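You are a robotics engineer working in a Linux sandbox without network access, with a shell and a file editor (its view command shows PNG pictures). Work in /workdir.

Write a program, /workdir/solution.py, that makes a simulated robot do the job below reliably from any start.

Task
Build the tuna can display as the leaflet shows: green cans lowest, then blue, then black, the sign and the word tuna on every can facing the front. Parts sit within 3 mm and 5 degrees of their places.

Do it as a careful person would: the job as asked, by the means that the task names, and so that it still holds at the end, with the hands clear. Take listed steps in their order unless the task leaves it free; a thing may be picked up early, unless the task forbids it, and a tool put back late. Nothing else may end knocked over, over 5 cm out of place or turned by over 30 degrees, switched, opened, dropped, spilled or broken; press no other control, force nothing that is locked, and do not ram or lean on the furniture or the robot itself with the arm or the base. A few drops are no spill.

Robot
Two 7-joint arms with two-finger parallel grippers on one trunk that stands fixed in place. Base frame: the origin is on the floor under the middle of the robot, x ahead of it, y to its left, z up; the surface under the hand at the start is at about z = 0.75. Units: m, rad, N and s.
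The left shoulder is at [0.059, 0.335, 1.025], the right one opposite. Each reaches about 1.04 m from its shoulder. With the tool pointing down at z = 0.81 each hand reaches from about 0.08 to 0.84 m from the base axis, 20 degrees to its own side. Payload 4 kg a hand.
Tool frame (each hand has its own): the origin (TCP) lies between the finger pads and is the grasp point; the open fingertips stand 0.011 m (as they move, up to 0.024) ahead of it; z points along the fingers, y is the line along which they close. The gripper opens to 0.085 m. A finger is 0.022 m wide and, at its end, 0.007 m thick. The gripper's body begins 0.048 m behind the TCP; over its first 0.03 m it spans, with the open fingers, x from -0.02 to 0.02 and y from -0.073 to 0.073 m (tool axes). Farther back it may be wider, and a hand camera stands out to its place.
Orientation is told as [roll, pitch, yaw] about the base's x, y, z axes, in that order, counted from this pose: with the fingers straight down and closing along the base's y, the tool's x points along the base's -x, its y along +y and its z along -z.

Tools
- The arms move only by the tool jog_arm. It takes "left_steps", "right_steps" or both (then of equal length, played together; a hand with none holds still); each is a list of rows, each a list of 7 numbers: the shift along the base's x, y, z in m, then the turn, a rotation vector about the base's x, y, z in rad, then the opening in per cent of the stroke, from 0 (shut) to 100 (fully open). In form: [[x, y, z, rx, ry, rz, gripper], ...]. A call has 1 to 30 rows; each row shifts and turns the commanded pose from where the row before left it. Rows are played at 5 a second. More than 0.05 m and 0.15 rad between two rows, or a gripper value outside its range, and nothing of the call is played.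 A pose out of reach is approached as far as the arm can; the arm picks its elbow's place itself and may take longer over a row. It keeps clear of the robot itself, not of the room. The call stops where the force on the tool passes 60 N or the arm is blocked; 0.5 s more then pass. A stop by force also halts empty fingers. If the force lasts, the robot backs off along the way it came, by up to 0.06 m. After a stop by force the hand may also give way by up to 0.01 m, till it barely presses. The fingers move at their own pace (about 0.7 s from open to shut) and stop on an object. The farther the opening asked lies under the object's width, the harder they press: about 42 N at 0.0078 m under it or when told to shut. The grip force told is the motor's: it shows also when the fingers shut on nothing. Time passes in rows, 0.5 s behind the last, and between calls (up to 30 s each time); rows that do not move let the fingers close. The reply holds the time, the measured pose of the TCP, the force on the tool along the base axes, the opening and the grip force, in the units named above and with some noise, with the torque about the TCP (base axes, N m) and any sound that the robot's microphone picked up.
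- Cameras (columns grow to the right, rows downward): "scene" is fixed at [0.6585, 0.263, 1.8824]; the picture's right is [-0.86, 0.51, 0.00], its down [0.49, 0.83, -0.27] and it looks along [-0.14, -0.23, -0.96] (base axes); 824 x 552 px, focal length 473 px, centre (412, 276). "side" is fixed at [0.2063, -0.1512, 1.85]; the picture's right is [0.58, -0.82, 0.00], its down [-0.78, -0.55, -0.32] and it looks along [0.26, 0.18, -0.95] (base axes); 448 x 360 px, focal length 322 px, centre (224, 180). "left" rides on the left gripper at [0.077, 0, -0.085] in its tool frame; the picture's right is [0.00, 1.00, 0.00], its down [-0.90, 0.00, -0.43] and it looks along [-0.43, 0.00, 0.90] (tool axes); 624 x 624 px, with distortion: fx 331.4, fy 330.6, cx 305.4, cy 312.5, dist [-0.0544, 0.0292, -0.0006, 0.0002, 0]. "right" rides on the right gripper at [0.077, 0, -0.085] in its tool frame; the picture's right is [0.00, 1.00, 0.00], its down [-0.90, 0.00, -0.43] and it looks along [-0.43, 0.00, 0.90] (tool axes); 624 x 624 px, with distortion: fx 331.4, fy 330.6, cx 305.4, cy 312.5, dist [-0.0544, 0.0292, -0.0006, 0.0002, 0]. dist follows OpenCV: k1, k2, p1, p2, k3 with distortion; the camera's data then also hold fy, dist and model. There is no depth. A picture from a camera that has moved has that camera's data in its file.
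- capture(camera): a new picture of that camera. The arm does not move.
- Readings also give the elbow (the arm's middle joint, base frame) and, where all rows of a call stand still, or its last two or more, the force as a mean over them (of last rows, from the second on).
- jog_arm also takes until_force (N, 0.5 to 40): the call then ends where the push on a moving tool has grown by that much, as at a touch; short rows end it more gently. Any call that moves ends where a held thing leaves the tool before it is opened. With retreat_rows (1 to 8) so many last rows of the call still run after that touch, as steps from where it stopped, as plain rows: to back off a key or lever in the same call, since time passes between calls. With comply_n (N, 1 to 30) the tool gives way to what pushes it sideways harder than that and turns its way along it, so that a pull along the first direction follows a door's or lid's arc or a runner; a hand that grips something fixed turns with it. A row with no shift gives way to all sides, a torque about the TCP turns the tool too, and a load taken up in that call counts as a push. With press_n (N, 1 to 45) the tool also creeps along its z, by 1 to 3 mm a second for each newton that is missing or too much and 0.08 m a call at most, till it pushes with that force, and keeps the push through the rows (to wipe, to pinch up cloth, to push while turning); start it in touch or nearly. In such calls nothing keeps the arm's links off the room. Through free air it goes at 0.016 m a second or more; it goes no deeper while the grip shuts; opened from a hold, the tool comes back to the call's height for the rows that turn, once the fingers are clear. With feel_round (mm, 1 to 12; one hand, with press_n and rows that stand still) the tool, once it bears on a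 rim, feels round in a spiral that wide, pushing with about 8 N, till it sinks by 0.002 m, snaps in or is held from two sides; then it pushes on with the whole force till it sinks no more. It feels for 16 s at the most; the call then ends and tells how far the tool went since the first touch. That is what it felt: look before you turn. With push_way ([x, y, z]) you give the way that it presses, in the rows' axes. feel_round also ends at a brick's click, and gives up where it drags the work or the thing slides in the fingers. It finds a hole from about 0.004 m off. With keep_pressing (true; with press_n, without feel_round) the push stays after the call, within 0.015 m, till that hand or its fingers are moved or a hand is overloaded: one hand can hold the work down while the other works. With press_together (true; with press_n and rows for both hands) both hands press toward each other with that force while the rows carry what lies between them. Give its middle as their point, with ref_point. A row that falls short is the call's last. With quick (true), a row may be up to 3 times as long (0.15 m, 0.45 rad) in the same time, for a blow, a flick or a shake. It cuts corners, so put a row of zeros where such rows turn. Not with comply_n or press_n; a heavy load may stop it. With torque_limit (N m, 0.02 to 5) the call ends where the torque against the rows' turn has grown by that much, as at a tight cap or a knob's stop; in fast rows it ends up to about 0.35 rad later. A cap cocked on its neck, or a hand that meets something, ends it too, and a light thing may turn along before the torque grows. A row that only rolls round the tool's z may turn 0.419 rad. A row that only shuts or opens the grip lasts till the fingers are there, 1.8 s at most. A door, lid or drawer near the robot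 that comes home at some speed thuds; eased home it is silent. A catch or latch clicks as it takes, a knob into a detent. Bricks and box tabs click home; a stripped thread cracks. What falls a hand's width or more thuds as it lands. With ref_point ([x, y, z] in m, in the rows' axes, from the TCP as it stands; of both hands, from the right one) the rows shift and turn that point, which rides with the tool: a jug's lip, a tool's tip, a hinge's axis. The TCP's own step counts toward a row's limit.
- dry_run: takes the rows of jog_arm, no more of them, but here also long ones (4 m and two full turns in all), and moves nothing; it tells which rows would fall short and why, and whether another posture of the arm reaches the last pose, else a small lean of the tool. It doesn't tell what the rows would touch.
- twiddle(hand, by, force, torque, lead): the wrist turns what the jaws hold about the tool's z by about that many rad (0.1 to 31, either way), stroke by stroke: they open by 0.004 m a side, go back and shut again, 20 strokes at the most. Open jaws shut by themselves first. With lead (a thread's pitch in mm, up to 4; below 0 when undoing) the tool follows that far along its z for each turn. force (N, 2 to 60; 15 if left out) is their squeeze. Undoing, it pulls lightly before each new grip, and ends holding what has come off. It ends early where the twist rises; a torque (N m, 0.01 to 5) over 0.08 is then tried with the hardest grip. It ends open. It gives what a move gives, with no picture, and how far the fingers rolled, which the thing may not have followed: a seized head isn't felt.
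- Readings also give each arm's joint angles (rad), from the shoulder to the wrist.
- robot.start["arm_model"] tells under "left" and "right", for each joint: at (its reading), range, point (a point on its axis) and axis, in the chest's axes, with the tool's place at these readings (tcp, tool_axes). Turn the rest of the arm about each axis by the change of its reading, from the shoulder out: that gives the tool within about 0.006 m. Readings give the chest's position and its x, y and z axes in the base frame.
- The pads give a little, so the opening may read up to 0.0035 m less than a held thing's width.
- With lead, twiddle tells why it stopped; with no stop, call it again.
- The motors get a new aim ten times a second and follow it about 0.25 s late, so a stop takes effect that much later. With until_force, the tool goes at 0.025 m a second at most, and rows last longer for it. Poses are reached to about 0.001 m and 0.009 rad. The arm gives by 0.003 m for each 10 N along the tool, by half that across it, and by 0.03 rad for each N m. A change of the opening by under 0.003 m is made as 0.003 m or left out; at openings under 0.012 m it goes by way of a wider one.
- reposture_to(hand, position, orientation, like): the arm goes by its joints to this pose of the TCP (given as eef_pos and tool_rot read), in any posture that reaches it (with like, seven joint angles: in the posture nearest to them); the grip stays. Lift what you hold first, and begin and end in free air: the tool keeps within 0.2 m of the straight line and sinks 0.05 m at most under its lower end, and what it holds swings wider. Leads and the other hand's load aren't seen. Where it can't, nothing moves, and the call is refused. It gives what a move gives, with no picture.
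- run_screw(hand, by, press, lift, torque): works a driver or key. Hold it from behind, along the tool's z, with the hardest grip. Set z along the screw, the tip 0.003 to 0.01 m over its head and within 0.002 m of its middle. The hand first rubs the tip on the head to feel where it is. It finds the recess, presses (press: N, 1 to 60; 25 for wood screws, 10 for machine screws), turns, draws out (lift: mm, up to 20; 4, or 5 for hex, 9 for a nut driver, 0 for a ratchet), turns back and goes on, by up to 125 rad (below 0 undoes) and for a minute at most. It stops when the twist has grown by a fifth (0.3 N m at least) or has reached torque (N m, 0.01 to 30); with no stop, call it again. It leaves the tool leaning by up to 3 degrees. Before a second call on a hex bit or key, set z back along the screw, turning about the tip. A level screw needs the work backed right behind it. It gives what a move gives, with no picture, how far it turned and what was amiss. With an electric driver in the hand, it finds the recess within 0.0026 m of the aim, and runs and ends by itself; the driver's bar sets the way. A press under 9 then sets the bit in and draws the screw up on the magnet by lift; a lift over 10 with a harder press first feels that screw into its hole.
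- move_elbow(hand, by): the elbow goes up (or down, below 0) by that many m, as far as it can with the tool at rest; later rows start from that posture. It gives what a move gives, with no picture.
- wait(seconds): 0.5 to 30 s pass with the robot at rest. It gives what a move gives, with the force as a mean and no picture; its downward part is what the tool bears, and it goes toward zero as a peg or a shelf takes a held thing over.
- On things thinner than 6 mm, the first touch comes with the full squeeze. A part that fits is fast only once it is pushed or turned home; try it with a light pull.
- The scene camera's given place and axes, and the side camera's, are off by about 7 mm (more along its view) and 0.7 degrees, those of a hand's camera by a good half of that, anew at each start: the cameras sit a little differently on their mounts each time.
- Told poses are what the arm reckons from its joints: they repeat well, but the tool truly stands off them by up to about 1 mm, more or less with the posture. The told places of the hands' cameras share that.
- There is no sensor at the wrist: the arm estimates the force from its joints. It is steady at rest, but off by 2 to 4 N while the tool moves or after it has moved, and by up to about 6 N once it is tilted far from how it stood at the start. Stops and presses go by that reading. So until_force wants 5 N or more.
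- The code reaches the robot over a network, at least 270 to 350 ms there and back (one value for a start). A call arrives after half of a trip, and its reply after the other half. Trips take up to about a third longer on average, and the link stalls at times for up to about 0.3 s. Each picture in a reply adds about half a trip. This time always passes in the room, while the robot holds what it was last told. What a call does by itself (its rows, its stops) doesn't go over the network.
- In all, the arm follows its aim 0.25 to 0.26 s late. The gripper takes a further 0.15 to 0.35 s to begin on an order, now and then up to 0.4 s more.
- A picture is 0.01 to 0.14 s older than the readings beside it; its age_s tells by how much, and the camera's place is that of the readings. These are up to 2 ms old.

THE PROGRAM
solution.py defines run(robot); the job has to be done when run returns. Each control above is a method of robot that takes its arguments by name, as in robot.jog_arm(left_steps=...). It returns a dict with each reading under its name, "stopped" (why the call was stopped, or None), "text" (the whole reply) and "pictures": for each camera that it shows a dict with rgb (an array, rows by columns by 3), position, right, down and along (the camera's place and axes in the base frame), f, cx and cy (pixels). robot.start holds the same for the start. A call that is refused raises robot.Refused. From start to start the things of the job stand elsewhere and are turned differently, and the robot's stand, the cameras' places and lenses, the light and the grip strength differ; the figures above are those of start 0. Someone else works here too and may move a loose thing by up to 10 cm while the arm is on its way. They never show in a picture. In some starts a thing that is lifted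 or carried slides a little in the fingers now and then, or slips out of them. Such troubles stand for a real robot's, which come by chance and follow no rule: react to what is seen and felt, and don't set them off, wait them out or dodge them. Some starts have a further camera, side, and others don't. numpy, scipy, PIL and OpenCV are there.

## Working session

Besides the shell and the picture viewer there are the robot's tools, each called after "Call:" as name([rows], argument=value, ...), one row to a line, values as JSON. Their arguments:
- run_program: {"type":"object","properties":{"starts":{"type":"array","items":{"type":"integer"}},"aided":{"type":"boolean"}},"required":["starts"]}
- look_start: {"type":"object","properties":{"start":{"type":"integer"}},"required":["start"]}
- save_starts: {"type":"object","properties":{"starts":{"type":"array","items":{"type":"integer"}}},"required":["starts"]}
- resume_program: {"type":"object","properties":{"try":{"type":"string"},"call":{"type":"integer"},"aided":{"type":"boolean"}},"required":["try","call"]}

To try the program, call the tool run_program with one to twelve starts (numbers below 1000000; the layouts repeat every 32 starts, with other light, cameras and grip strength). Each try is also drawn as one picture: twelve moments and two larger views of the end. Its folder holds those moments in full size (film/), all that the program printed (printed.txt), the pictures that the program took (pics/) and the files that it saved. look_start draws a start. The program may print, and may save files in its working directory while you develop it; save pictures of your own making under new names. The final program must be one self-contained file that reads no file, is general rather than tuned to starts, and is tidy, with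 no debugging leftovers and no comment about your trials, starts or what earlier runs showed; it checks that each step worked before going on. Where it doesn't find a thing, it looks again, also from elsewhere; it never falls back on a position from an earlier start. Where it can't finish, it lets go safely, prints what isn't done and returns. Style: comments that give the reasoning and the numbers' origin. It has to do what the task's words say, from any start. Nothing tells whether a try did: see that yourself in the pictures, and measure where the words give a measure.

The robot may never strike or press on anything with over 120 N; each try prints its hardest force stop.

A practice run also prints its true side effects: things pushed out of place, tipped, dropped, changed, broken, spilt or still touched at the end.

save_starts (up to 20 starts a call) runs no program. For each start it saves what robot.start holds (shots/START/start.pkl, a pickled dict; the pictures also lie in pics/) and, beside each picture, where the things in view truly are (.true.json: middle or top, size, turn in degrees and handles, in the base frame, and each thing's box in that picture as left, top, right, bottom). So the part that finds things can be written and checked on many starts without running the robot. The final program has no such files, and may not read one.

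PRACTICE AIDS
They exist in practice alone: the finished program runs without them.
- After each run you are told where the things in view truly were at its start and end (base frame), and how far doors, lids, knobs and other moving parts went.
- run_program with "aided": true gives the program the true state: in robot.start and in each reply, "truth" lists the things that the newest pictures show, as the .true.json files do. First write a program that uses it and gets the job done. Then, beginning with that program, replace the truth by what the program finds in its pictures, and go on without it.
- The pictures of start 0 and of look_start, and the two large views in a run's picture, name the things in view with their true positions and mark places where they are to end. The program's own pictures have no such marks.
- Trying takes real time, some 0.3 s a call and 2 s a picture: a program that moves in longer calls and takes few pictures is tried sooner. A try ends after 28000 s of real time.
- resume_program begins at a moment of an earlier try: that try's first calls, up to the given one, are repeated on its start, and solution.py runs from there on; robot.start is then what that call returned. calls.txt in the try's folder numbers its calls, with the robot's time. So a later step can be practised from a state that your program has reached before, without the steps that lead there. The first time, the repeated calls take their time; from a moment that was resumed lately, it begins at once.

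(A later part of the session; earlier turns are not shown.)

```bash
cd /workdir && wc -l src/*.py dev/*.py && ls runs | tail -20
```

```text
   419 src/a_geo.py
   268 src/b_vision.py
   295 src/c_find.py
   142 src/d_arm.py
   380 src/e_plan.py
   579 src/f_job.py
    53 dev/ba.py
     6 dev/build.py
    23 dev/check.py
    25 dev/drops.py
    78 dev/dv.py
     9 dev/ed.py
    26 dev/emu.py
    57 dev/exp3.py
    29 dev/explib.py
    51 dev/fake.py
    73 dev/gfit.py
    84 dev/hook.py
     1 dev/m_cans.py
     1 dev/m_drag.py
     1 dev/m_sign.py
    18 dev/mkcand.py
    23 dev/mkheld.py
    20 dev/mksurv.py
    23 dev/mont.py
    40 dev/pfit.py
    20 dev/rect.py
    16 dev/replay.py
     9 dev/t.py
    11 dev/t1.py
    25 dev/t11.py
     6 dev/t2.py
     4 dev/t3.py
    11 dev/t36.py
    18 dev/t37.py
     7 dev/t4.py
    32 dev/t5.py
    14 dev/t6.py
     7 dev/t7.py
    11 dev/t8.py
    17 dev/tbench.py
    18 dev/tbench2.py
    21 dev/tdepth.py
    18 dev/tdisp.py
     5 dev/tdrag.py
    10 dev/tfall.py
    16 dev/tfore.py
    24 dev/theld.py
    23 dev/theld2.py
    22 dev/tins.py
    27 dev/tlin.py
    32 dev/tone.py
    19 dev/tpick.py
     9 dev/tpost.py
    13 dev/tr.py
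     9 dev/trace.py
    27 dev/tsign.py
    15 dev/tslip.py
    14 dev/tslip2.py
    28 dev/tsup.py
    31 dev/tsurv.py
    15 dev/tsurvey.py
    21 dev/ttrack.py
    19 dev/tviews.py
  3368 total
019_start35
019_start37
019_start38
019_start40
019_start41
019_start43
019_start44
019_start45
019_start46
019_start47
020_start45
021_start43
021_start44
021_start45
021_start64
021_start65
021_start66
021_start68
021_start74
022_start35
```

```bash
cd /workdir && cat src/f_job.py
```

```text
from e_plan import *  # DEV
# ---------------------------------------------------------------------------- the job

class Mishap(Exception):
    """A step didn't work; it is tried again after a fresh look."""


class Stuck(Exception):
    """The job can't go on."""


# Tool poses (x and y from the bench's origin, z, yaw, lean) for the left hand; the right one
# mirrors them. Calibrating needs the leaflet seen from many directions.
LEAFLET_VIEWS = [(-.30, .10, .98, -10, 25), (-.30, -.02, .90, 15, 25), (-.29, .04, .92, 55, 15),
                 (-.29, .06, .90, 100, 0), (-.30, .03, .93, 150, -20), (-.32, .08, .89, 10, 5)]
TABLE_VIEWS = [(-.36, .26, .93, 10, 20), (-.28, .27, 1.0, 15, 5), (-.27, .40, .98, 25, 5),
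               (-.20, .36, .95, 20, 15)]
MORE_TABLE_VIEWS = [(-.27, .30, .93, 70, 10), (-.25, .38, .95, 120, -10), (-.38, .38, .90, 20, 10)]
MIDDLE_VIEWS = [(-.38, .02, .98, 10, 20), (-.32, .12, 1.02, 15, 5), (-.27, .16, .98, -10, 15)]
# These count from a spot that is to be seen, and stand higher by as much as it is above the table.
CLOSE_VIEWS = [(-.06, .10, .85, -65, 32), (-.115, .035, .85, -22, 32), (-.115, -.04, .85, 22, 32)]
# Shifts (x, z) from above the post that show its top: up to see it under the held part, back to see it beyond.
POST_VIEWS = [(0, .045), (0, .09), (-.04, -.008), (-.04, -.04), (-.08, -.008), (-.08, -.04)]

TOUCH = 8         # N; the force reading is off by up to 4 N while the arm moves
SLOW = 1.5 * MM   # a row's length where a part may touch: a stop takes effect after 0.25 s
NUDGES = [(0, 0), (1.2, 0), (-1.2, 0), (0, 1.1), (0, -1.1), (2.4, 0), (-2.4, 0)]  # mm


class Job:
    def __init__(self, robot):
        self.robot = robot
        self.arms = [Arm(robot, "left"), Arm(robot, "right")]
        self.scene = None
        self.dead_ends = 0
        self.barred = []     # poses on the way to which an arm was blocked
        self.begun = None    # the plan that is under way
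        self.carried = None  # the same, while its part is in the fingers
        self.proper = {}     # for each part that has been checked: its exact place, in its own frame
        self.sign_limit = 1.7 * MM  # of the 3 mm that are allowed, the rest is for the error of measuring

    # ------------------------------------------------------------------------ getting about

    def travel(self, arm, pose, unwind=False):
        """Along a free path; False if there is none. With unwind, the wrist ends as at home."""
        thing = self.carried.thing if self.carried and self.carried.arm is arm else None
        load = thing and thing.at(inv(self.carried.held))
        opening = arm.opening if thing else arm.asked_opening
        if any(distance(pose, other) < 0.03 and angle(pose, other) < 20 for other in self.barred):
            return False
        for _ in range(2):
            paths = (path for path in self.scene.best_routes(arm, arm.joints, arm.tool, pose, opening, thing, load)
                     if not unwind or abs(arm.follow(arm.joints, path)[-1] - arm.POSTURE)[4:].max() < 1.5)
            path = next(filter(arm.can_play, paths), None)
            if path is None:
                break
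            _ = arm.follow(arm.joints, path)[-1]  # DEV
            if not arm.play(arm.paced(path)):
                if "blocked" in arm.stopped:
                    self.barred.append(pose)
                raise Mishap(f"The {arm.name} arm was {arm.stopped}.")
            if abs(arm.joints - _).max() > 0.3: note("joints differ", arm.joints, _)  # DEV
            if distance(arm.tool, pose) < 0.01 and angle(arm.tool, pose) < 4:
                return True
            print("   SHORT", arm.joints)  # DEV
        note("no route", arm.name, unwind, pose)  # DEV
        return False

    def feel_to(self, arm, pose, step):
        """Goes straight, unless the hand meets something. The force reading wanders, so only a
        second stop counts."""
        return any(arm.move(pose, step, until_force=TOUCH) for _ in range(2))

    def park(self, arm):
        """Out of the other arm's way, and back to the posture that the joints drift away from."""
        for _ in range(3):
            # Farther in, the elbow keeps off the wall even if the wrist is bent backward.
            unturned = (shift(y=-inward * arm.side) @ tool_pose(*origin(arm.home), yaw_of(arm.tool))
                        for inward in (0.15, 0))
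            if (distance(arm.tool, arm.home) < 0.02 or self.travel(arm, arm.home, unwind=True)
                    or any(self.travel(arm, pose) for pose in unturned)):
                return arm.straighten()
            self.feel_to(arm, shift(-0.02, 0, 0.05) @ arm.tool, 5 * MM)
        raise Stuck(f"The {arm.name} arm has no free way back.")

    def call(self, arm):
        """Leaves the bench to this arm."""
        for other in self.arms:
            if other is not arm:
                self.park(other)

    def tour(self, arm, spots, frame=None):
        self.call(arm)
        arm.asked_opening = FULL_OPENING
        frame = self.scene.bench.pose if frame is None else frame
        poses = [frame @ tool_pose(x, arm.side * y, z - TABLE_Z, arm.side * yaw, lean)
                 for x, y, z, yaw, lean in spots]
        return [arm.look() for pose in poses if self.travel(arm, pose)]

    # ------------------------------------------------------------------------ looking round

    def get_ready(self):
        views = [View(self.robot.start["pictures"][arm.name], arm.opening, np.eye(4)) for arm in self.arms]
        for arm in self.arms:
            arm.straighten()
        for _ in range(2):
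            views += [arm.look() for arm in self.arms]
            bench = find_bench(views)
            note("bench", bench)  # DEV
            if bench:
                break
            for arm in self.arms:
                arm.move(shift(0.05, -0.08 * arm.side, 0.05) @ arm.tool)
        else:
            raise Stuck("The bench isn't to be seen.")
        self.scene = Scene(self.arms, bench)
        left, right = map(self.calibrate, self.arms)
        face = replace(self.scene.leaflet, shape=LEAFLET_FACE)
        self.scene.leaflet.pose = fit(face, left + right, slide=0.04, twist=3)[0].pose
        self.scene.built = [self.find_base(left + right)]
        views = []
        for arm, of_base in zip(self.arms, (left, right)):
            self.calibrate_height(arm, of_base)
            search = self.search(arm, self.tour(arm, TABLE_VIEWS))
            self.scene.loose += find_parts(search, self.scene.missing, self.scene.besides())
            note("survey", *[t for t in self.scene.loose if self.scene.arms_for(t)[0] is arm])  # DEV
            views += search.views
        self.scene.bench = fit_bench(*bench.pose[:2, 3], views, self.scene.besides())
        note("bench", self.scene.bench)  # DEV
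        self.find_missing(arm, search.views)

    def calibrate(self, arm):
        views = []
        for rise in (0, 0.03):
            views += self.tour(arm, np.add(LEAFLET_VIEWS, [0, rise, rise, 0, 0]))
            for _ in range(2):  # the second round matches better, as it starts from the first
                arm.mount_error, scatter = calibrate(views, self.scene.leaflet.pose)
                for view in views:
                    view.pose = view.told @ arm.mount_error
            note("calibrated", len(views), scatter * 1000)  # DEV
            if scatter < 0.4 * MM:
                return views
        raise Stuck(f"The {arm.name} camera can't be calibrated.")

    def calibrate_height(self, arm, views):
        """The leaflet tells least where the camera sits along the fingers. That shows in how high
        the base seems to stand; a third of that is put down to the arm's own error."""
        base, _ = self.refit(self.scene.built[0], views, 4 * MM, self.scene.built[0].pose, (2 * MM, 0.1))
        along = shift(z=(base.pose[2, 3] - TABLE_Z) * 2 / 3)
        note("height", _, along)  # DEV
        arm.mount_error = inv(CAMERA_MOUNT) @ along @ CAMERA_MOUNT @ arm.mount_error

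    def find_base(self, views):
        x, y, _ = origin(self.scene.bench.pose)
        for arm in (*self.arms, None):
            found = find_parts(Search(views, (x - 0.43, x - 0.15), (y - 0.3, y + 0.3), 2 * MM), ["base"], [])
            note("base", *found)  # DEV
            if found:
                return found[0]
            views = arm and self.tour(arm, MIDDLE_VIEWS)
        raise Stuck("The display's base isn't to be seen.")

    def search(self, arm, views, step=2 * MM):
        """A search of this arm's half of the bench and of the middle."""
        x, y, _ = origin(self.scene.bench.pose)
        return Search(views, (x - 0.44, x + 0.02), sorted([y - 0.15 * arm.side, y + 0.62 * arm.side]),
                      step, [self.scene.leaflet])

    def find_missing(self, first, views):
        """Looks for parts that aren't accounted for: in these views of the first arm, then from
        elsewhere. The base's edges can mimic 0.6 of a sign's, so poor fits count only late."""
        scene, other = self.scene, self.arms[first is self.arms[0]]
        seen = {first: list(views), other: []}
        for arm, spots, least in ((first, [], 0.63), (other, TABLE_VIEWS, 0.63),
                                  (first, MIDDLE_VIEWS, 0.6), (other, MIDDLE_VIEWS, 0.6),
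                                  (first, MORE_TABLE_VIEWS, 0.47), (other, MORE_TABLE_VIEWS, 0.47)):
            if not scene.missing:
                return
            if spots: print("   MISSING", scene.missing)  # DEV
            self.park(arm)
            seen[arm] += self.tour(arm, spots)
            fine, coarse = (self.search(arm, seen[arm][-7:], step) for step in (2 * MM, 3 * MM))
            scene.loose += find_parts(fine, scene.missing, scene.besides(), 1, 0.63)
            scene.loose += find_parts(coarse, scene.missing, scene.besides(), 2, least)
            note("survey", *[t for t in scene.loose if scene.arms_for(t)[0] is arm])  # DEV

    def refit(self, thing, views, slide, pose, firm=(0.3 * MM, 0.1)):
        """A thing fitted anew near this pose, with the fit's quality."""
        others = self.scene.besides(thing)
        found, quality = fit(thing.at(pose), views, others, slide=slide, twist=4, firm=firm)
        if thing.kind in CANS:
            turned, match = read_label(found, views, others)
            found = turned if match > 0.55 else found
        return found, quality

    # ------------------------------------------------------------------------ picking up

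    def pick(self, plan):
        """Comes nearer in steps and looks at each, since someone may move the part meanwhile."""
        arm, thing, grip = plan.arm, plan.thing, plan.grip
        self.begun = plan
        planned, views = thing.pose, []
        grip.cost += 0.5  # a second try takes another grip, if one is nearly as good
        arm.asked_opening = grip.opening
        if not self.travel(arm, planned @ grip.before @ shift(z=-APPROACH)):
            raise Mishap(f"No free way to the {thing.kind}.")
        for back in (0.04, 0.0, None):
            views.append(arm.look())
            found, quality = self.refit(thing, views[-1:], 6 * MM, thing.pose)
            if quality < 0.4 or distance(found.pose, planned) > 6 * MM or angle(found.pose, planned) > 8:
                note("pick?", back, quality, found)  # DEV
                raise Mishap(f"The {thing.kind} isn't as it was.")
            if distance(found.pose, thing.pose) > 2 * MM:
                views = views[-1:]
            thing.pose = found.pose
            if len(views) > 1:  # two views also tell how high the hand truly is
                thing.pose = self.refit(thing, views, 2 * MM, thing.pose, (MM, 0.1))[0].pose
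            aim = thing.pose @ grip.before @ shift(z=-(back or 0))
            if back is not None and not self.feel_to(arm, aim, 5 * MM):
                if distance(arm.tool, aim) > 4 * MM:
                    raise Mishap(f"The fingers met something beside the {thing.kind}.")
                arm.move(shift(z=MM) @ arm.tool)  # so near the end, that was the table
        note("pick", quality, thing)  # DEV
        plan.picked = thing.at(thing.pose), views[-1]
        expected = arm.tool @ inv(grip.held)
        arm.grip(0)
        for _ in range(3):
            if grip.tips and arm.opening > grip.width + 2 * MM:  # half tipped, it may wedge on the table
                arm.move(arm.tool @ shift(z=-5 * MM), 2 * MM)
                arm.grip(0)
        note("gripped", arm.opening * 1000, arm.force)  # DEV
        if abs(arm.opening - grip.width) > 4 * MM:
            raise Mishap(f"The fingers didn't get the {thing.kind}.")
        if thing.kind not in CANS:  # the fingers have pushed it to their middle
            found, quality = self.fit_held(thing, expected, arm.look())
            note("centred", quality, found, grip.held @ inv(arm.tool) @ found.pose)  # DEV
            if quality > 0.6:
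                plan.grip = replace(grip, held=inv(found.pose) @ arm.tool)
        self.carried, plan.held = plan, plan.grip.held

    def lift(self, plan):
        """Straight up and free. From the post that goes slowly, or the hand would stray and jam it."""
        rise = self.scene.lift(plan.part_pose)
        return plan.arm.move(rise @ plan.arm.tool, 0.015 if rise[2, 3] == LIFT else 3 * MM)

    # ------------------------------------------------------------------------ putting down

    def holds(self, plan):
        return plan.arm.opening > plan.grip.width - 6 * MM

    def fit_held(self, thing, pose, view):
        """A part in the fingers, near this pose or slid along the pads, with the fit's quality."""
        guess, others, pads = thing.at(pose), self.scene.besides(thing), view.tool @ turn("x", 90)
        slid = (fit(guess, [view], others, pads, 5 * MM * n, 3 * n, (0.5 * MM, 0.4)) for n in (1, 2, 3))
        return functools.reduce(likelier, slid, fit(guess, [view], others, pose, 1.5 * MM, 1, (MM, 0.7)))

    def look_at_held(self, plan):
        """Takes a view and finds the part in the fingers in it. If it has slid, the plan's grip
        is put right. In that view the part then counts as a piece of the hand."""
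        arm, thing = plan.arm, plan.thing
        view = arm.look()
        if not self.holds(plan):
            raise Mishap(f"The {thing.kind} has slipped out of the fingers.")
        guess = thing.at(arm.tool @ inv(plan.grip.held))
        found = tracked = thing.kind in CANS and track_label(*plan.picked, guess, view)
        quality = 9  # DEV
        if not tracked:
            found, quality = self.fit_held(thing, guess.pose, view)
            if quality < 0.5 or angle(found.pose, guess.pose) > 10:
                note("held?", quality, found)  # DEV
                raise Mishap(f"The {thing.kind} has shifted too far in the fingers.")
            if thing.kind in CANS:  # its outline tells its distance only to 2 mm
                tracked, sight = track_label(*plan.picked, found, view), unit(found.middle - view.eye)
< truncated lines 274-300 >
...]
        sights = np.array([apply(move, view.eye) for move in moves]) - top.mean(axis=0)
        clarity = [view.would_see(move @ start, top, []).mean() for move in moves] / (sights ** 2).sum(axis=1)
        for _ in range(2):  # a view is worth more, the more it crosses the one before
            crossing = np.cross(unit(sights), unit(views[-1].eye - top.mean(axis=0)))
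            worth = clarity * (0.2 + np.linalg.norm(crossing, axis=1))
            if any(self.travel(arm, moves[i] @ start) for i in np.argsort(-worth)[:8] if worth[i]):
                views.append(self.look_at_held(plan))
        if len(views) < 2 or not self.travel(arm, start):
            raise Mishap(f"No free way for the {thing.kind}.")
        found, quality = fit(post, views, self.scene.besides(post, thing), slide=7 * MM, twist=0, firm=(MM, 1))
        note("post", quality, found, inv(post.pose) @ found.pose)  # DEV
        if quality < 0.4:
            raise Mishap("The post isn't as it was.")
        end = [0, 0, POST_LENGTH * MM / 2]
        return shift(*apply(found.pose, end) - apply(post.pose, end))

    def insert(self, plan):
        """Lowers the part into its place, and checks that it went all the way down. If it didn't,
        it is tried again a little off, mostly along the line of sight, where pictures tell least."""
        arm, thing, place = plan.arm, plan.thing, plan.place
        on_post = place.support.kind == "post"
        views = [self.look_at_held(plan)]
        for ahead, aside in NUDGES:
            nudge = shift(*apply(turn("z", yaw_of(arm.tool)), [ahead * MM, aside * MM, 0]))
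            if on_post:
                nudge = nudge @ self.find_post_top(plan, views[-1])
            for _ in range(4):
                if not on_post:  # fitted to the same pictures, so that the camera's errors cancel
                    place = replace(place, support=self.find_support(plan.place.support, views, thing))
                if self.scene.room_to_place(arm, thing, plan.place, plan.grip, -2 * MM) < -2 * MM:
                    raise Mishap(f"The {thing.kind} has slid so that the hand has no room.")
                mouth = nudge @ place.pose(place.depth + 3 * MM)
                miss = inv(mouth) @ plan.part_pose
                note("miss", miss)  # DEV
                if np.linalg.norm(origin(miss) * [1, 1, 0.1]) < 0.6 * MM and angle(miss, np.eye(4)) < 1:
                    break
                # The joints stick in small steps to the side, so the hand always comes from above.
                above = shift(z=9 * MM) @ mouth @ plan.held
                arm.play(line(arm.tool, above, 5 * MM) + line(above, mouth @ plan.held, 3 * MM))
                views = [views[0], self.look_at_held(plan)]
            # What goes over the post ends above the socket, so that the post stands upright.
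            seat = shift(z=nudge[2, 3]) @ place.pose() if on_post else nudge @ place.pose()
            stages = [(shift(z=-9 * MM) @ mouth, SLOW), (shift(z=4 * MM) @ seat, 4 * MM), (shift(z=-MM) @ seat, SLOW)]
            for pose, step in stages if place.depth > 0.01 else stages[-1:]:
                aim = pose @ plan.held
                if not arm.move(aim, step, until_force=TOUCH) or distance(arm.tool, aim) > 3 * MM:
                    break
            note("down", bool(arm.stopped), arm.force, (origin(arm.tool) - origin(aim)) * 1000)  # DEV
            self.look_at_held(plan)
            note("seat", inv(seat) @ plan.part_pose)  # DEV
            # The highest point counts, for a can may stand cocked with one side on its pocket's rim.
            if apply(plan.part_pose - seat, thing.shape.skin)[:, 2].max() < min(place.depth / 2, 4 * MM):
                return None if on_post else self.even_out(plan, seat)
            print("   RETRY", thing.kind)  # DEV
            arm.move(shift(z=mouth[2, 3] + 0.02 - plan.part_pose[2, 3]) @ arm.tool, 3 * MM)
            views = [self.look_at_held(plan)]
        raise Mishap(f"The {thing.kind} doesn't go into its place.")

    def even_out(self, plan, seat):
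        """A shelf sits up to 1.8 mm off, and a can up to 0.9 mm off in its pocket. So that the
        two don't add up, the can is slid toward the side where its exact place is."""
        place = plan.place
        exact = seat @ inv(place.offset) @ self.proper.get(place.support, np.eye(4)) @ place.offset
        way = origin(exact - plan.part_pose)[:2]
        length = np.linalg.norm(way)
        if plan.thing.kind in CANS and length > 0.7 * MM:
            _ = plan.arm.tool  # DEV
            plan.arm.move(shift(*way * min(1.3 * MM / length, 1)) @ plan.arm.tool, MM, until_force=TOUCH)
            note("evened", way * 1000, origin(plan.arm.tool - _) * 1000, plan.arm.force)  # DEV

    def set_down(self, arm, pose):
        """Lowers the hand to this pose, or till what it holds stands on the table."""
        if self.feel_to(arm, shift(z=5 * MM) @ pose, 3 * MM):
            arm.move(shift(z=-MM) @ pose, SLOW, until_force=TOUCH)

    def let_go(self, arm, opening):
        arm.grip(opening)
        self.carried = None
        arm.move(arm.tool @ shift(z=-APPROACH), 0.015)

    def carry(self, plan):
        arm, thing, place = plan.arm, plan.thing, plan.place
        if not self.lift(plan):
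            raise Mishap(f"The {thing.kind} didn't come up ({arm.stopped}).")
        if not self.travel(arm, place.pose(place.depth + HOVER) @ plan.grip.held):
            raise Mishap(f"There is no free way for the {thing.kind}.")
        if place.seated:
            self.insert(plan)
        else:
            self.look_at_held(plan)
            self.set_down(arm, place.pose() @ plan.held)

    def transfer(self, plan):
        arm, thing, place = plan.arm, plan.thing, plan.place
        note("PLAN", thing.kind, arm.name, place.support.kind, yaw_of(plan.grip.held), 180 - tilt_of(plan.grip.held), plan.grip.width * 1000)  # DEV
        self.pick(plan)
        if plan.grip.width:
            self.carry(plan)
        else:
            way = shift(*origin(place.pose() - thing.pose)[:2])
            arm.move(way @ arm.tool, 4 * MM, press_n=10, push_way=[0, 0, -1])
            note("dragged", arm.force, arm.stopped, way)  # DEV
        self.let_go(arm, plan.grip.width + RELEASE)
        thing.pose, self.begun = place.pose(), None

    # ------------------------------------------------------------------------ after a mishap

    def set_aside(self, plan):
        """Puts what the hand holds on a free spot, or else back where it came from."""
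        arm, thing, grip = plan.arm, plan.thing, plan.grip
        yaws = yaw_of(plan.picked[0].pose) + np.array([0, 45, -45, 90, -90, 135, -135, 180])
        ways = [turn("z", yaw) @ attitude for attitude in attitudes(thing.kind) for yaw in yaws]
        spots = (place.pose() @ grip.held for place in self.scene.free_places(arm, thing, ways)
                 if self.scene.room_to_place(arm, thing, place, grip) >= 0)
        for pose in itertools.chain(itertools.islice(spots, 12), [plan.picked[1].tool]):
            if self.travel(arm, shift(z=LIFT) @ pose):
                self.set_down(arm, pose)
                return self.let_go(arm, grip.width + RELEASE)
        self.set_down(arm, shift(z=TABLE_Z - arm.tool[2, 3]) @ arm.tool)
        self.let_go(arm, grip.width + RELEASE)

    def empty_hand(self):
        """Backs out of the plan that is under way."""
        plan, arm = self.begun, self.begun.arm
        arm.grip(arm.asked_opening)  # a stop halts the fingers; if the part is gone, they shut
        if self.carried and self.holds(plan):
            self.lift(plan)
            self.set_aside(plan)
        elif self.carried:
            self.carried = None
            arm.look()  # DEV
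            arm.move(shift(z=LIFT) @ arm.tool)
        elif distance(arm.tool, plan.thing.pose @ plan.grip.before) < APPROACH - 0.01:
            self.let_go(arm, plan.grip.opening)
        self.begun = None

    def suspect(self, kind):
        """What wants a close look after a mishap: the part, or the base if the hand was over it."""
        base = self.scene.built[0]
        if not self.begun:
            return next((thing for thing in self.scene.loose if thing.kind == kind), base)
        return base if np.hypot(*origin(self.begun.arm.tool - base.pose)[:2]) < 0.18 else self.begun.thing

    def recover(self, suspect):
        """A part that falls or is moved may push others, so all on that side are looked at again."""
        scene, plan = self.scene, self.begun
        arm, lost = (plan.arm, plan.thing) if plan else (scene.arms_for(suspect)[0], suspect)
        if plan:
            self.empty_hand()
        self.park(arm)
        views = self.tour(arm, CLOSE_VIEWS, shift(*suspect.pose[:2, 3], TABLE_Z + 0.06))
        scene.loose = [thing for thing in scene.loose if thing is not lost]
        if suspect.kind == "base":
            found, quality = self.refit(suspect, views, 0.015, suspect.pose, (MM, 0.2))
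            note("base again", quality, found)  # DEV
            scene.slide(suspect, (found if quality > 0.4 else self.find_base(views)).pose)
        views += self.tour(arm, TABLE_VIEWS)
        for thing in [thing for thing in scene.loose if scene.arms_for(thing)[0] is arm]:
            found, quality = self.refit(thing, views, 7 * MM, thing.pose)
            thing.pose = found.pose
            if credit(found, quality, views, scene.besides(thing)) < 0.47:
                note("gone", quality, found)  # DEV
                scene.loose.remove(thing)
        self.find_missing(arm, views)

    # ------------------------------------------------------------------------ the steps

    def review(self, places):
        """Looks at the display from three sides. Gives the part in each place as it sits on the
        base, or None where it isn't to be seen."""
        base = self.scene.built[0]
        nearer = max(self.arms, key=lambda arm: arm.side * base.pose[1, 3])
        views = self.tour(nearer, CLOSE_VIEWS, shift(*base.pose[:2, 3], places[0].seated.middle[2]))
        as_seen = self.find_support(base, views).pose @ inv(base.pose)
        results = []
        for place in places:
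            thing, seat = place.seated, as_seen @ place.pose()
            if thing.kind == "sign":
                framed = Thing("sign", FRAMED_SIGN, seat)
                found, quality = fit(framed, views, self.scene.besides(thing), firm=(MM, 1))
            else:
                found, quality = self.refit(thing, views, 6 * MM, seat, (MM, 1))
            note("review", quality, found, inv(seat) @ found.pose, len(views))  # DEV
            results.append(found.at(inv(as_seen) @ found.pose) if quality > 0.35 else None)
        return results

    def right_post(self, sign, place):
        """The post has play in its socket, and the laden shelves keep it as it leans. So the sign
        is moved to its place without lifting it, which takes the post along."""
        way = shift(*(origin(place.pose()) - origin(sign.pose))[:2])
        plan = self.scene.plan_move(sign, place)
        print("   RIGHTING", np.round(origin(way) * 1000, 1))  # DEV
        if plan:
            self.call(plan.arm)
            self.pick(plan)
            plan.arm.move(way @ plan.picked[0].pose @ plan.held, SLOW, until_force=TOUCH)
            self.let_go(plan.arm, plan.grip.width + RELEASE)
            self.begun = None

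    def approve(self, places):
        """Whether the parts in these places sit right. One that doesn't counts as loose again."""
        for place, found in zip(places, self.review(places)):
            seat, thing = place.pose(), place.seated
            # All the way down, a can is held to 1 mm by its pocket; the post's lean is put right last.
            if not found or abs(found.pose - seat)[2, 3] > 3 * MM or distance(found.pose, seat) > 8 * MM or (
                    abs(yaw_of(inv(seat) @ found.pose)) > 3.5 or tilt_of(found.pose) > 4.5):
                print("   BAD?", thing.kind)  # DEV
                self.scene.built.remove(thing)
                self.scene.loose.append(thing.at(found.pose if found else seat))
                return False
            if thing.kind == "sign" and distance(found.pose, seat) > self.sign_limit:
                self.sign_limit = min(self.sign_limit + 0.4 * MM, 3 * MM)
                thing.pose = found.pose
                self.right_post(thing, place)
                return False
            self.proper[thing] = inv(found.pose) @ seat
        return True

    def advance(self, goal):
        """Makes one move toward filling a place. Where there is none, a fresh look may show one."""
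        plan = self.scene.choose(goal)
        self.dead_ends = 0 if plan else self.dead_ends + 1
        if not plan:
            raise (Mishap if self.dead_ends < 3 else Stuck)(f"There is no {goal.seated.kind} that a hand can bring.")
        self.transfer(plan)
        if plan.place is goal:
            goal.seated.pose = goal.pose()
            self.scene.loose.remove(plan.thing)
            self.scene.built.append(goal.seated)

    def build(self):
        """Takes the leaflet's steps in their order, and checks each before the next one."""
        self.get_ready()
        built = self.scene.built
        steps = leaflet_steps(built[0])
        steps = dev_steps(self, steps)  # DEV
        number, suspect, tries = 0, None, Counter()
        while number < len(steps):
            kind = steps[number][0].seated.kind
            empty = [place for place in steps[number] if place.seated not in built]
            tries[len(built)] += 1
            if tries[len(built)] > 16:
                raise Stuck(f"The {kind} won't go to its place.")
            try:
                if suspect:
                    self.recover(suspect)
                    suspect = None
                for arm in self.arms:
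                    self.park(arm)
                if empty:
                    self.advance(empty[0])
                elif self.approve(steps[number]):
                    number += 1
            except Mishap as mishap:
                print(mishap)
                suspect = suspect or self.suspect(kind)
                if suspect is built[0] and self.carried and number and empty == steps[number]:
                    number -= 1  # the part may have fallen onto the step before

    def finish(self):
        """Leaves the hands empty and clear."""
        if self.begun:
            self.empty_hand()
        for arm in self.arms if self.scene else ():
            self.park(arm)


def run(robot):
    job = Job(robot)
    try:
        job.build()
        print("The display is built.")
    except (Stuck, Mishap, robot.Refused) as reason:
        built = Counter(thing.kind for thing in job.scene.built) if job.scene else Counter()
        print("Not done:", reason, "Still to be placed:", ", ".join((KIT - built).elements()))
    try:
        job.finish()
    except (Stuck, Mishap, robot.Refused) as reason:
        print("The hands aren't clear:", reason)
```

```bash
cd /workdir && sed -n 270,302p src/f_job.py; cat src/d_arm.py; cat solution.py | head -60; cat dev/build.py
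```

```text
                note("held?", quality, found)  # DEV
                raise Mishap(f"The {thing.kind} has shifted too far in the fingers.")
            if thing.kind in CANS:  # its outline tells its distance only to 2 mm
                tracked, sight = track_label(*plan.picked, found, view), unit(found.middle - view.eye)
                doubt = np.clip((guess.middle - found.middle) @ sight, -2 * MM, 2 * MM)
                found = tracked or found.at(shift(*sight * doubt / 2) @ found.pose)
        note("held", quality, found, inv(guess.pose) @ found.pose)  # DEV
        plan.held = inv(found.pose) @ arm.tool
        if distance(found.pose, guess.pose) > 2 * MM or angle(found.pose, guess.pose) > 1.8: print("   SLID", thing.kind, np.round(origin(inv(guess.pose) @ found.pose) * 1000, 1), round(angle(found.pose, guess.pose), 1))  # DEV
        if tracked or distance(found.pose, guess.pose) > 2 * MM or angle(found.pose, guess.pose) > 1.8:
            plan.grip = replace(plan.grip, held=plan.held)
        view.hand.append(found)
        return view

    def find_support(self, support, views, held=None, slide=4 * MM):
        """The base or a shelf as these views show it, which includes how far the arm is off in
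        height."""
        found, quality = fit(support, views, self.scene.besides(support, held), slide=slide, twist=3, firm=(MM, 0.2))
        note("support", quality, found, inv(support.pose) @ found.pose)  # DEV
        if quality < 0.4:
            raise Mishap(f"The {support.kind} isn't as it was.")
        self.scene.slide(support, found.pose)
        return found

    def find_post_top(self, plan, view):
        """How far the post's top is from where it should be: the post can lean by 3 degrees. The
        part hides it, so the hand looks from nearby, unturned to keep the arm's errors the same."""
        arm, thing, post = plan.arm, plan.thing, plan.place.support
        top = post.skin[post.skin[:, 2] > post.skin[:, 2].max() - 0.04]
        views, start = [view], arm.tool
        moves = [shift(x, y, z) for x, z in POST_VIEWS for y in (-0.08, -0.04, 0, 0.04, 0.08)]
        sights = np.array([apply(move, view.eye) for move in moves]) - top.mean(axis=0)
        clarity = [view.would_see(move @ start, top, []).mean() for move in moves] / (sights ** 2).sum(axis=1)
from c_find import *  # DEV
# ---------------------------------------------------------------------------- an arm

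class Arm:
    """One arm: its readings, a model of how it will move, and the calls that move it."""

    REACH = 0.722        # shoulder to wrist; stretched it is 0.735, where the arm can't steer
    WRIST = 0.31         # from the TCP back to the wrist joint
    POSTURE = [0.0, 0.0, 0.0, 1.8, 0.0, 1.4, 2.8]  # the joints at home

    def __init__(self, robot, name):
        self.robot, self.name, self.side = robot, name, 1 if name == "left" else -1
        model = robot.start["arm_model"][name]
        chest = shift(*robot.start["chest position"])
        self.points = apply(chest, model["point"])
        self.axes = unit(np.array(model["axis"]))
        self.modelled_at = np.array(model["at"])
        self.low, self.high = np.add(model["range"], [0.2, -0.2]).T  # the robot shuns the ends
        self.modelled_tool = chest @ shift(*model["tcp"])
        self.modelled_tool[:3, :3] = Rotation.from_matrix(np.array(model["tool_axes"]).T).as_matrix()
        self.home = tool_pose(0.36, 0.33 * self.side, 1.08, 20 * self.side)
        self.mount_error = np.eye(4)
        self.asked_opening = FULL_OPENING
        self.read(robot.start)

    def read(self, reply):
        self.joints = np.array(reply[self.name + "_joint angles"])
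        roll, pitch, yaw = np.degrees(reply[self.name + "_tool_rot"])
        self.tool = tool_pose(*reply[self.name + "_eef_pos"], yaw, -pitch, roll)
        self.opening = reply[self.name + "_opening"]
        self.force = np.array(reply[self.name + "_contact_force"])
        self.stopped = reply["stopped"]

    def chain(self, joints):
        """The tool's pose, and a point on each joint's axis and that axis, at these angles."""
        turns = Rotation.from_rotvec(self.axes * (joints - self.modelled_at)[:, None]).as_matrix()
        pose, points, axes = np.eye(4), np.zeros((7, 3)), np.zeros((7, 3))
        for i, (point, axis, matrix) in enumerate(zip(self.points, self.axes, turns)):
            points[i], axes[i] = pose[:3, :3] @ point + pose[:3, 3], pose[:3, :3] @ axis
            pose[:3, :3] = pose[:3, :3] @ matrix
            pose[:3, 3] = points[i] - pose[:3, :3] @ point
        return pose @ self.modelled_tool, points, axes

    def follow(self, joints, poses):
        """The joint angles along a path, from these on, or None if the arm can't keep to it. Like
        the robot, this takes the smallest joint steps and works round a joint that is at its end."""
        result = [joints]
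        for pose in poses:
            before = joints
            for _ in range(6):
                tool, points, axes = self.chain(joints)
                miss = np.r_[origin(pose) - origin(tool), rotation_between(tool, pose)]
                if np.linalg.norm(miss) < 0.002:
                    break
                jacobian = np.r_[np.cross(axes, origin(tool) - points).T, axes.T]
                for _ in range(2):
                    step = jacobian.T @ np.linalg.solve(jacobian @ jacobian.T + 1e-5 * np.eye(6), miss)
                    at_end = ((joints <= self.low) & (step < 0)) | ((joints >= self.high) & (step > 0))
                    jacobian[:, at_end] = 0
                joints = np.clip(joints + step, self.low, self.high)
            else:
                return None
            if abs(joints - before).max() > 0.7:  # so fast only close to a singular posture
                return None
            result.append(joints)
        return np.array(result)

    def reaches(self, pose):
        return 0.28 < np.linalg.norm(apply(pose, [0, 0, -self.WRIST]) - self.points[1]) < self.REACH

    def may_spin(self, joints, poses):
        """A quick test before follow: the path is in reach and doesn't wind the wrist far too far."""
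        spin = sum(np.arctan2(b[:3, 0] @ a[:3, 1], b[:3, 0] @ a[:3, 0]) for a, b in zip(poses, poses[1:]))
        sense = self.axes[6] @ self.modelled_tool[:3, 2]
        return abs(joints[6] + sense * spin) < self.high[6] + 2 and all(map(self.reaches, poses[1:]))

    def paced(self, poses):
        """The same path, with more rows where a joint would have to go faster than 1.25 rad/s."""
        steps = abs(np.diff(self.follow(self.joints, poses), axis=0)).max(axis=1)
        return [pose for a, b, step in zip([self.tool, *poses], poses, steps)
                for pose in line(a, b, 0.05, rows=int(step / 0.25) + 1)]

    def rows(self, poses):
        percent = float(np.clip(100 * self.asked_opening / FULL_OPENING, 0, 100))
        return [[*(origin(b) - origin(a)).tolist(), *rotation_between(a, b).round(6).tolist(), percent]
                for a, b in zip([self.tool, *poses], poses)]

    def can_play(self, poses):
        """Asks the robot itself: near a singular posture its joints may go another way."""
        some = poses[::-1][::1 + len(poses) // 30][::-1]
        return f"{self.name} hand would fall short" not in self.robot.dry_run(**{self.name + "_steps": self.rows(some)})

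    def play(self, poses, **options):
        """Goes through the poses. False if the robot stopped it."""
        rows = self.rows(poses)
        for first in range(0, len(rows), 30):
            self.read(self.robot.jog_arm(**{self.name + "_steps": rows[first:first + 30]}, **options))
            if self.stopped:
                return False
        return True

    def move(self, pose, step=0.03, **options):
        return self.play(line(self.tool, pose, step), **options)

    def reposture(self, position, lean, like):
        orientation = np.radians([0, -lean, yaw_of(self.home)]).tolist()
        try:
            self.read(self.robot.reposture_to(hand=self.name, position=list(position),
                                              orientation=orientation, like=list(like)))
        except self.robot.Refused:
            print("   REFUSED reposture", lean, self.joints)  # DEV
            return False
        return True

    def straighten(self):
        """From high above the bench: to the home pose with the elbow up and the wrist unwound."""
        home = origin(self.home)
        if distance(self.tool, self.home) < 0.02 and abs(self.joints - self.POSTURE).max() < 0.4:
            return
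        if self.reposture(home, 0, self.POSTURE):
            return
        # A wrist that is bent backward can only be rolled over while it is nearly straight.
        self.move(tool_pose(home[0], self.tool[1, 3], home[2], yaw_of(self.tool)))
        for like in (self.joints, self.POSTURE):
            self.reposture([0.58, self.tool[1, 3], 1.25], 70, like)
        if not self.reposture(home, 0, self.POSTURE):
            self.reposture(home, 0, self.joints)

    def grip(self, opening):
        self.asked_opening = opening
        self.play([self.tool] * 2)

    def rest(self, seconds=0.5):
        self.read(self.robot.wait(seconds=seconds))

    def look(self):
        """The arm is still creeping when a move returns, and a picture is older than its pose."""
        self.rest()
        picture = self.robot.capture(camera=self.name)["pictures"][self.name]
        return View(picture, self.opening, self.mount_error)


import numpy as np
def run(robot):
    r=robot.jog_arm(left_steps=[[0.002,-0.027,0,0,0,-0.037,0]]*7);print(r['t'],r['stopped'],r['left_eef_pos'],r['left_opening'])
    for i in range(4):
        r=robot.capture(camera='scene')
        print(r.get('t'),[(t['centre'],t['tilt']) for t in r['truth'] if 'corn can' in t['name']][:1])
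    raise RuntimeError('only a test')
import sys,re,glob
def cat(dev):
    return ''.join(''.join(l for l in open(f) if '# DEV' not in l or (dev and not l.startswith('from '))) for f in sorted(glob.glob('/workdir/src/*.py')))
if __name__=='__main__':
    extra=sys.argv[1:]
    open('/workdir/solution.py','w').write(cat(False) if extra==['final'] else cat(True)+''.join(open(f).read() for f in ['/workdir/dev/hook.py']+extra))
```

```bash
cd /workdir && sed -n 140,160p runs/019_start35/calls.txt | cut -c1-600
```

```text
140 286.7 s dry_run
141 290.1 s jog_arm
142 292.6 s dry_run
143 296.5 s jog_arm
144 297.8 s wait
145 298.1 s capture
146 301.0 s jog_arm
147 302.5 s wait
148 302.8 s capture
149 306.3 s jog_arm
150 307.6 s wait
151 307.9 s capture
152 311.6 s jog_arm
153 313.2 s jog_arm
154 313.5 s dry_run
155 315.9 s jog_arm
156 317.1 s jog_arm
157 318.4 s wait
158 318.7 s capture
159 320.0 s jog_arm
160 320.4 s dry_run
```

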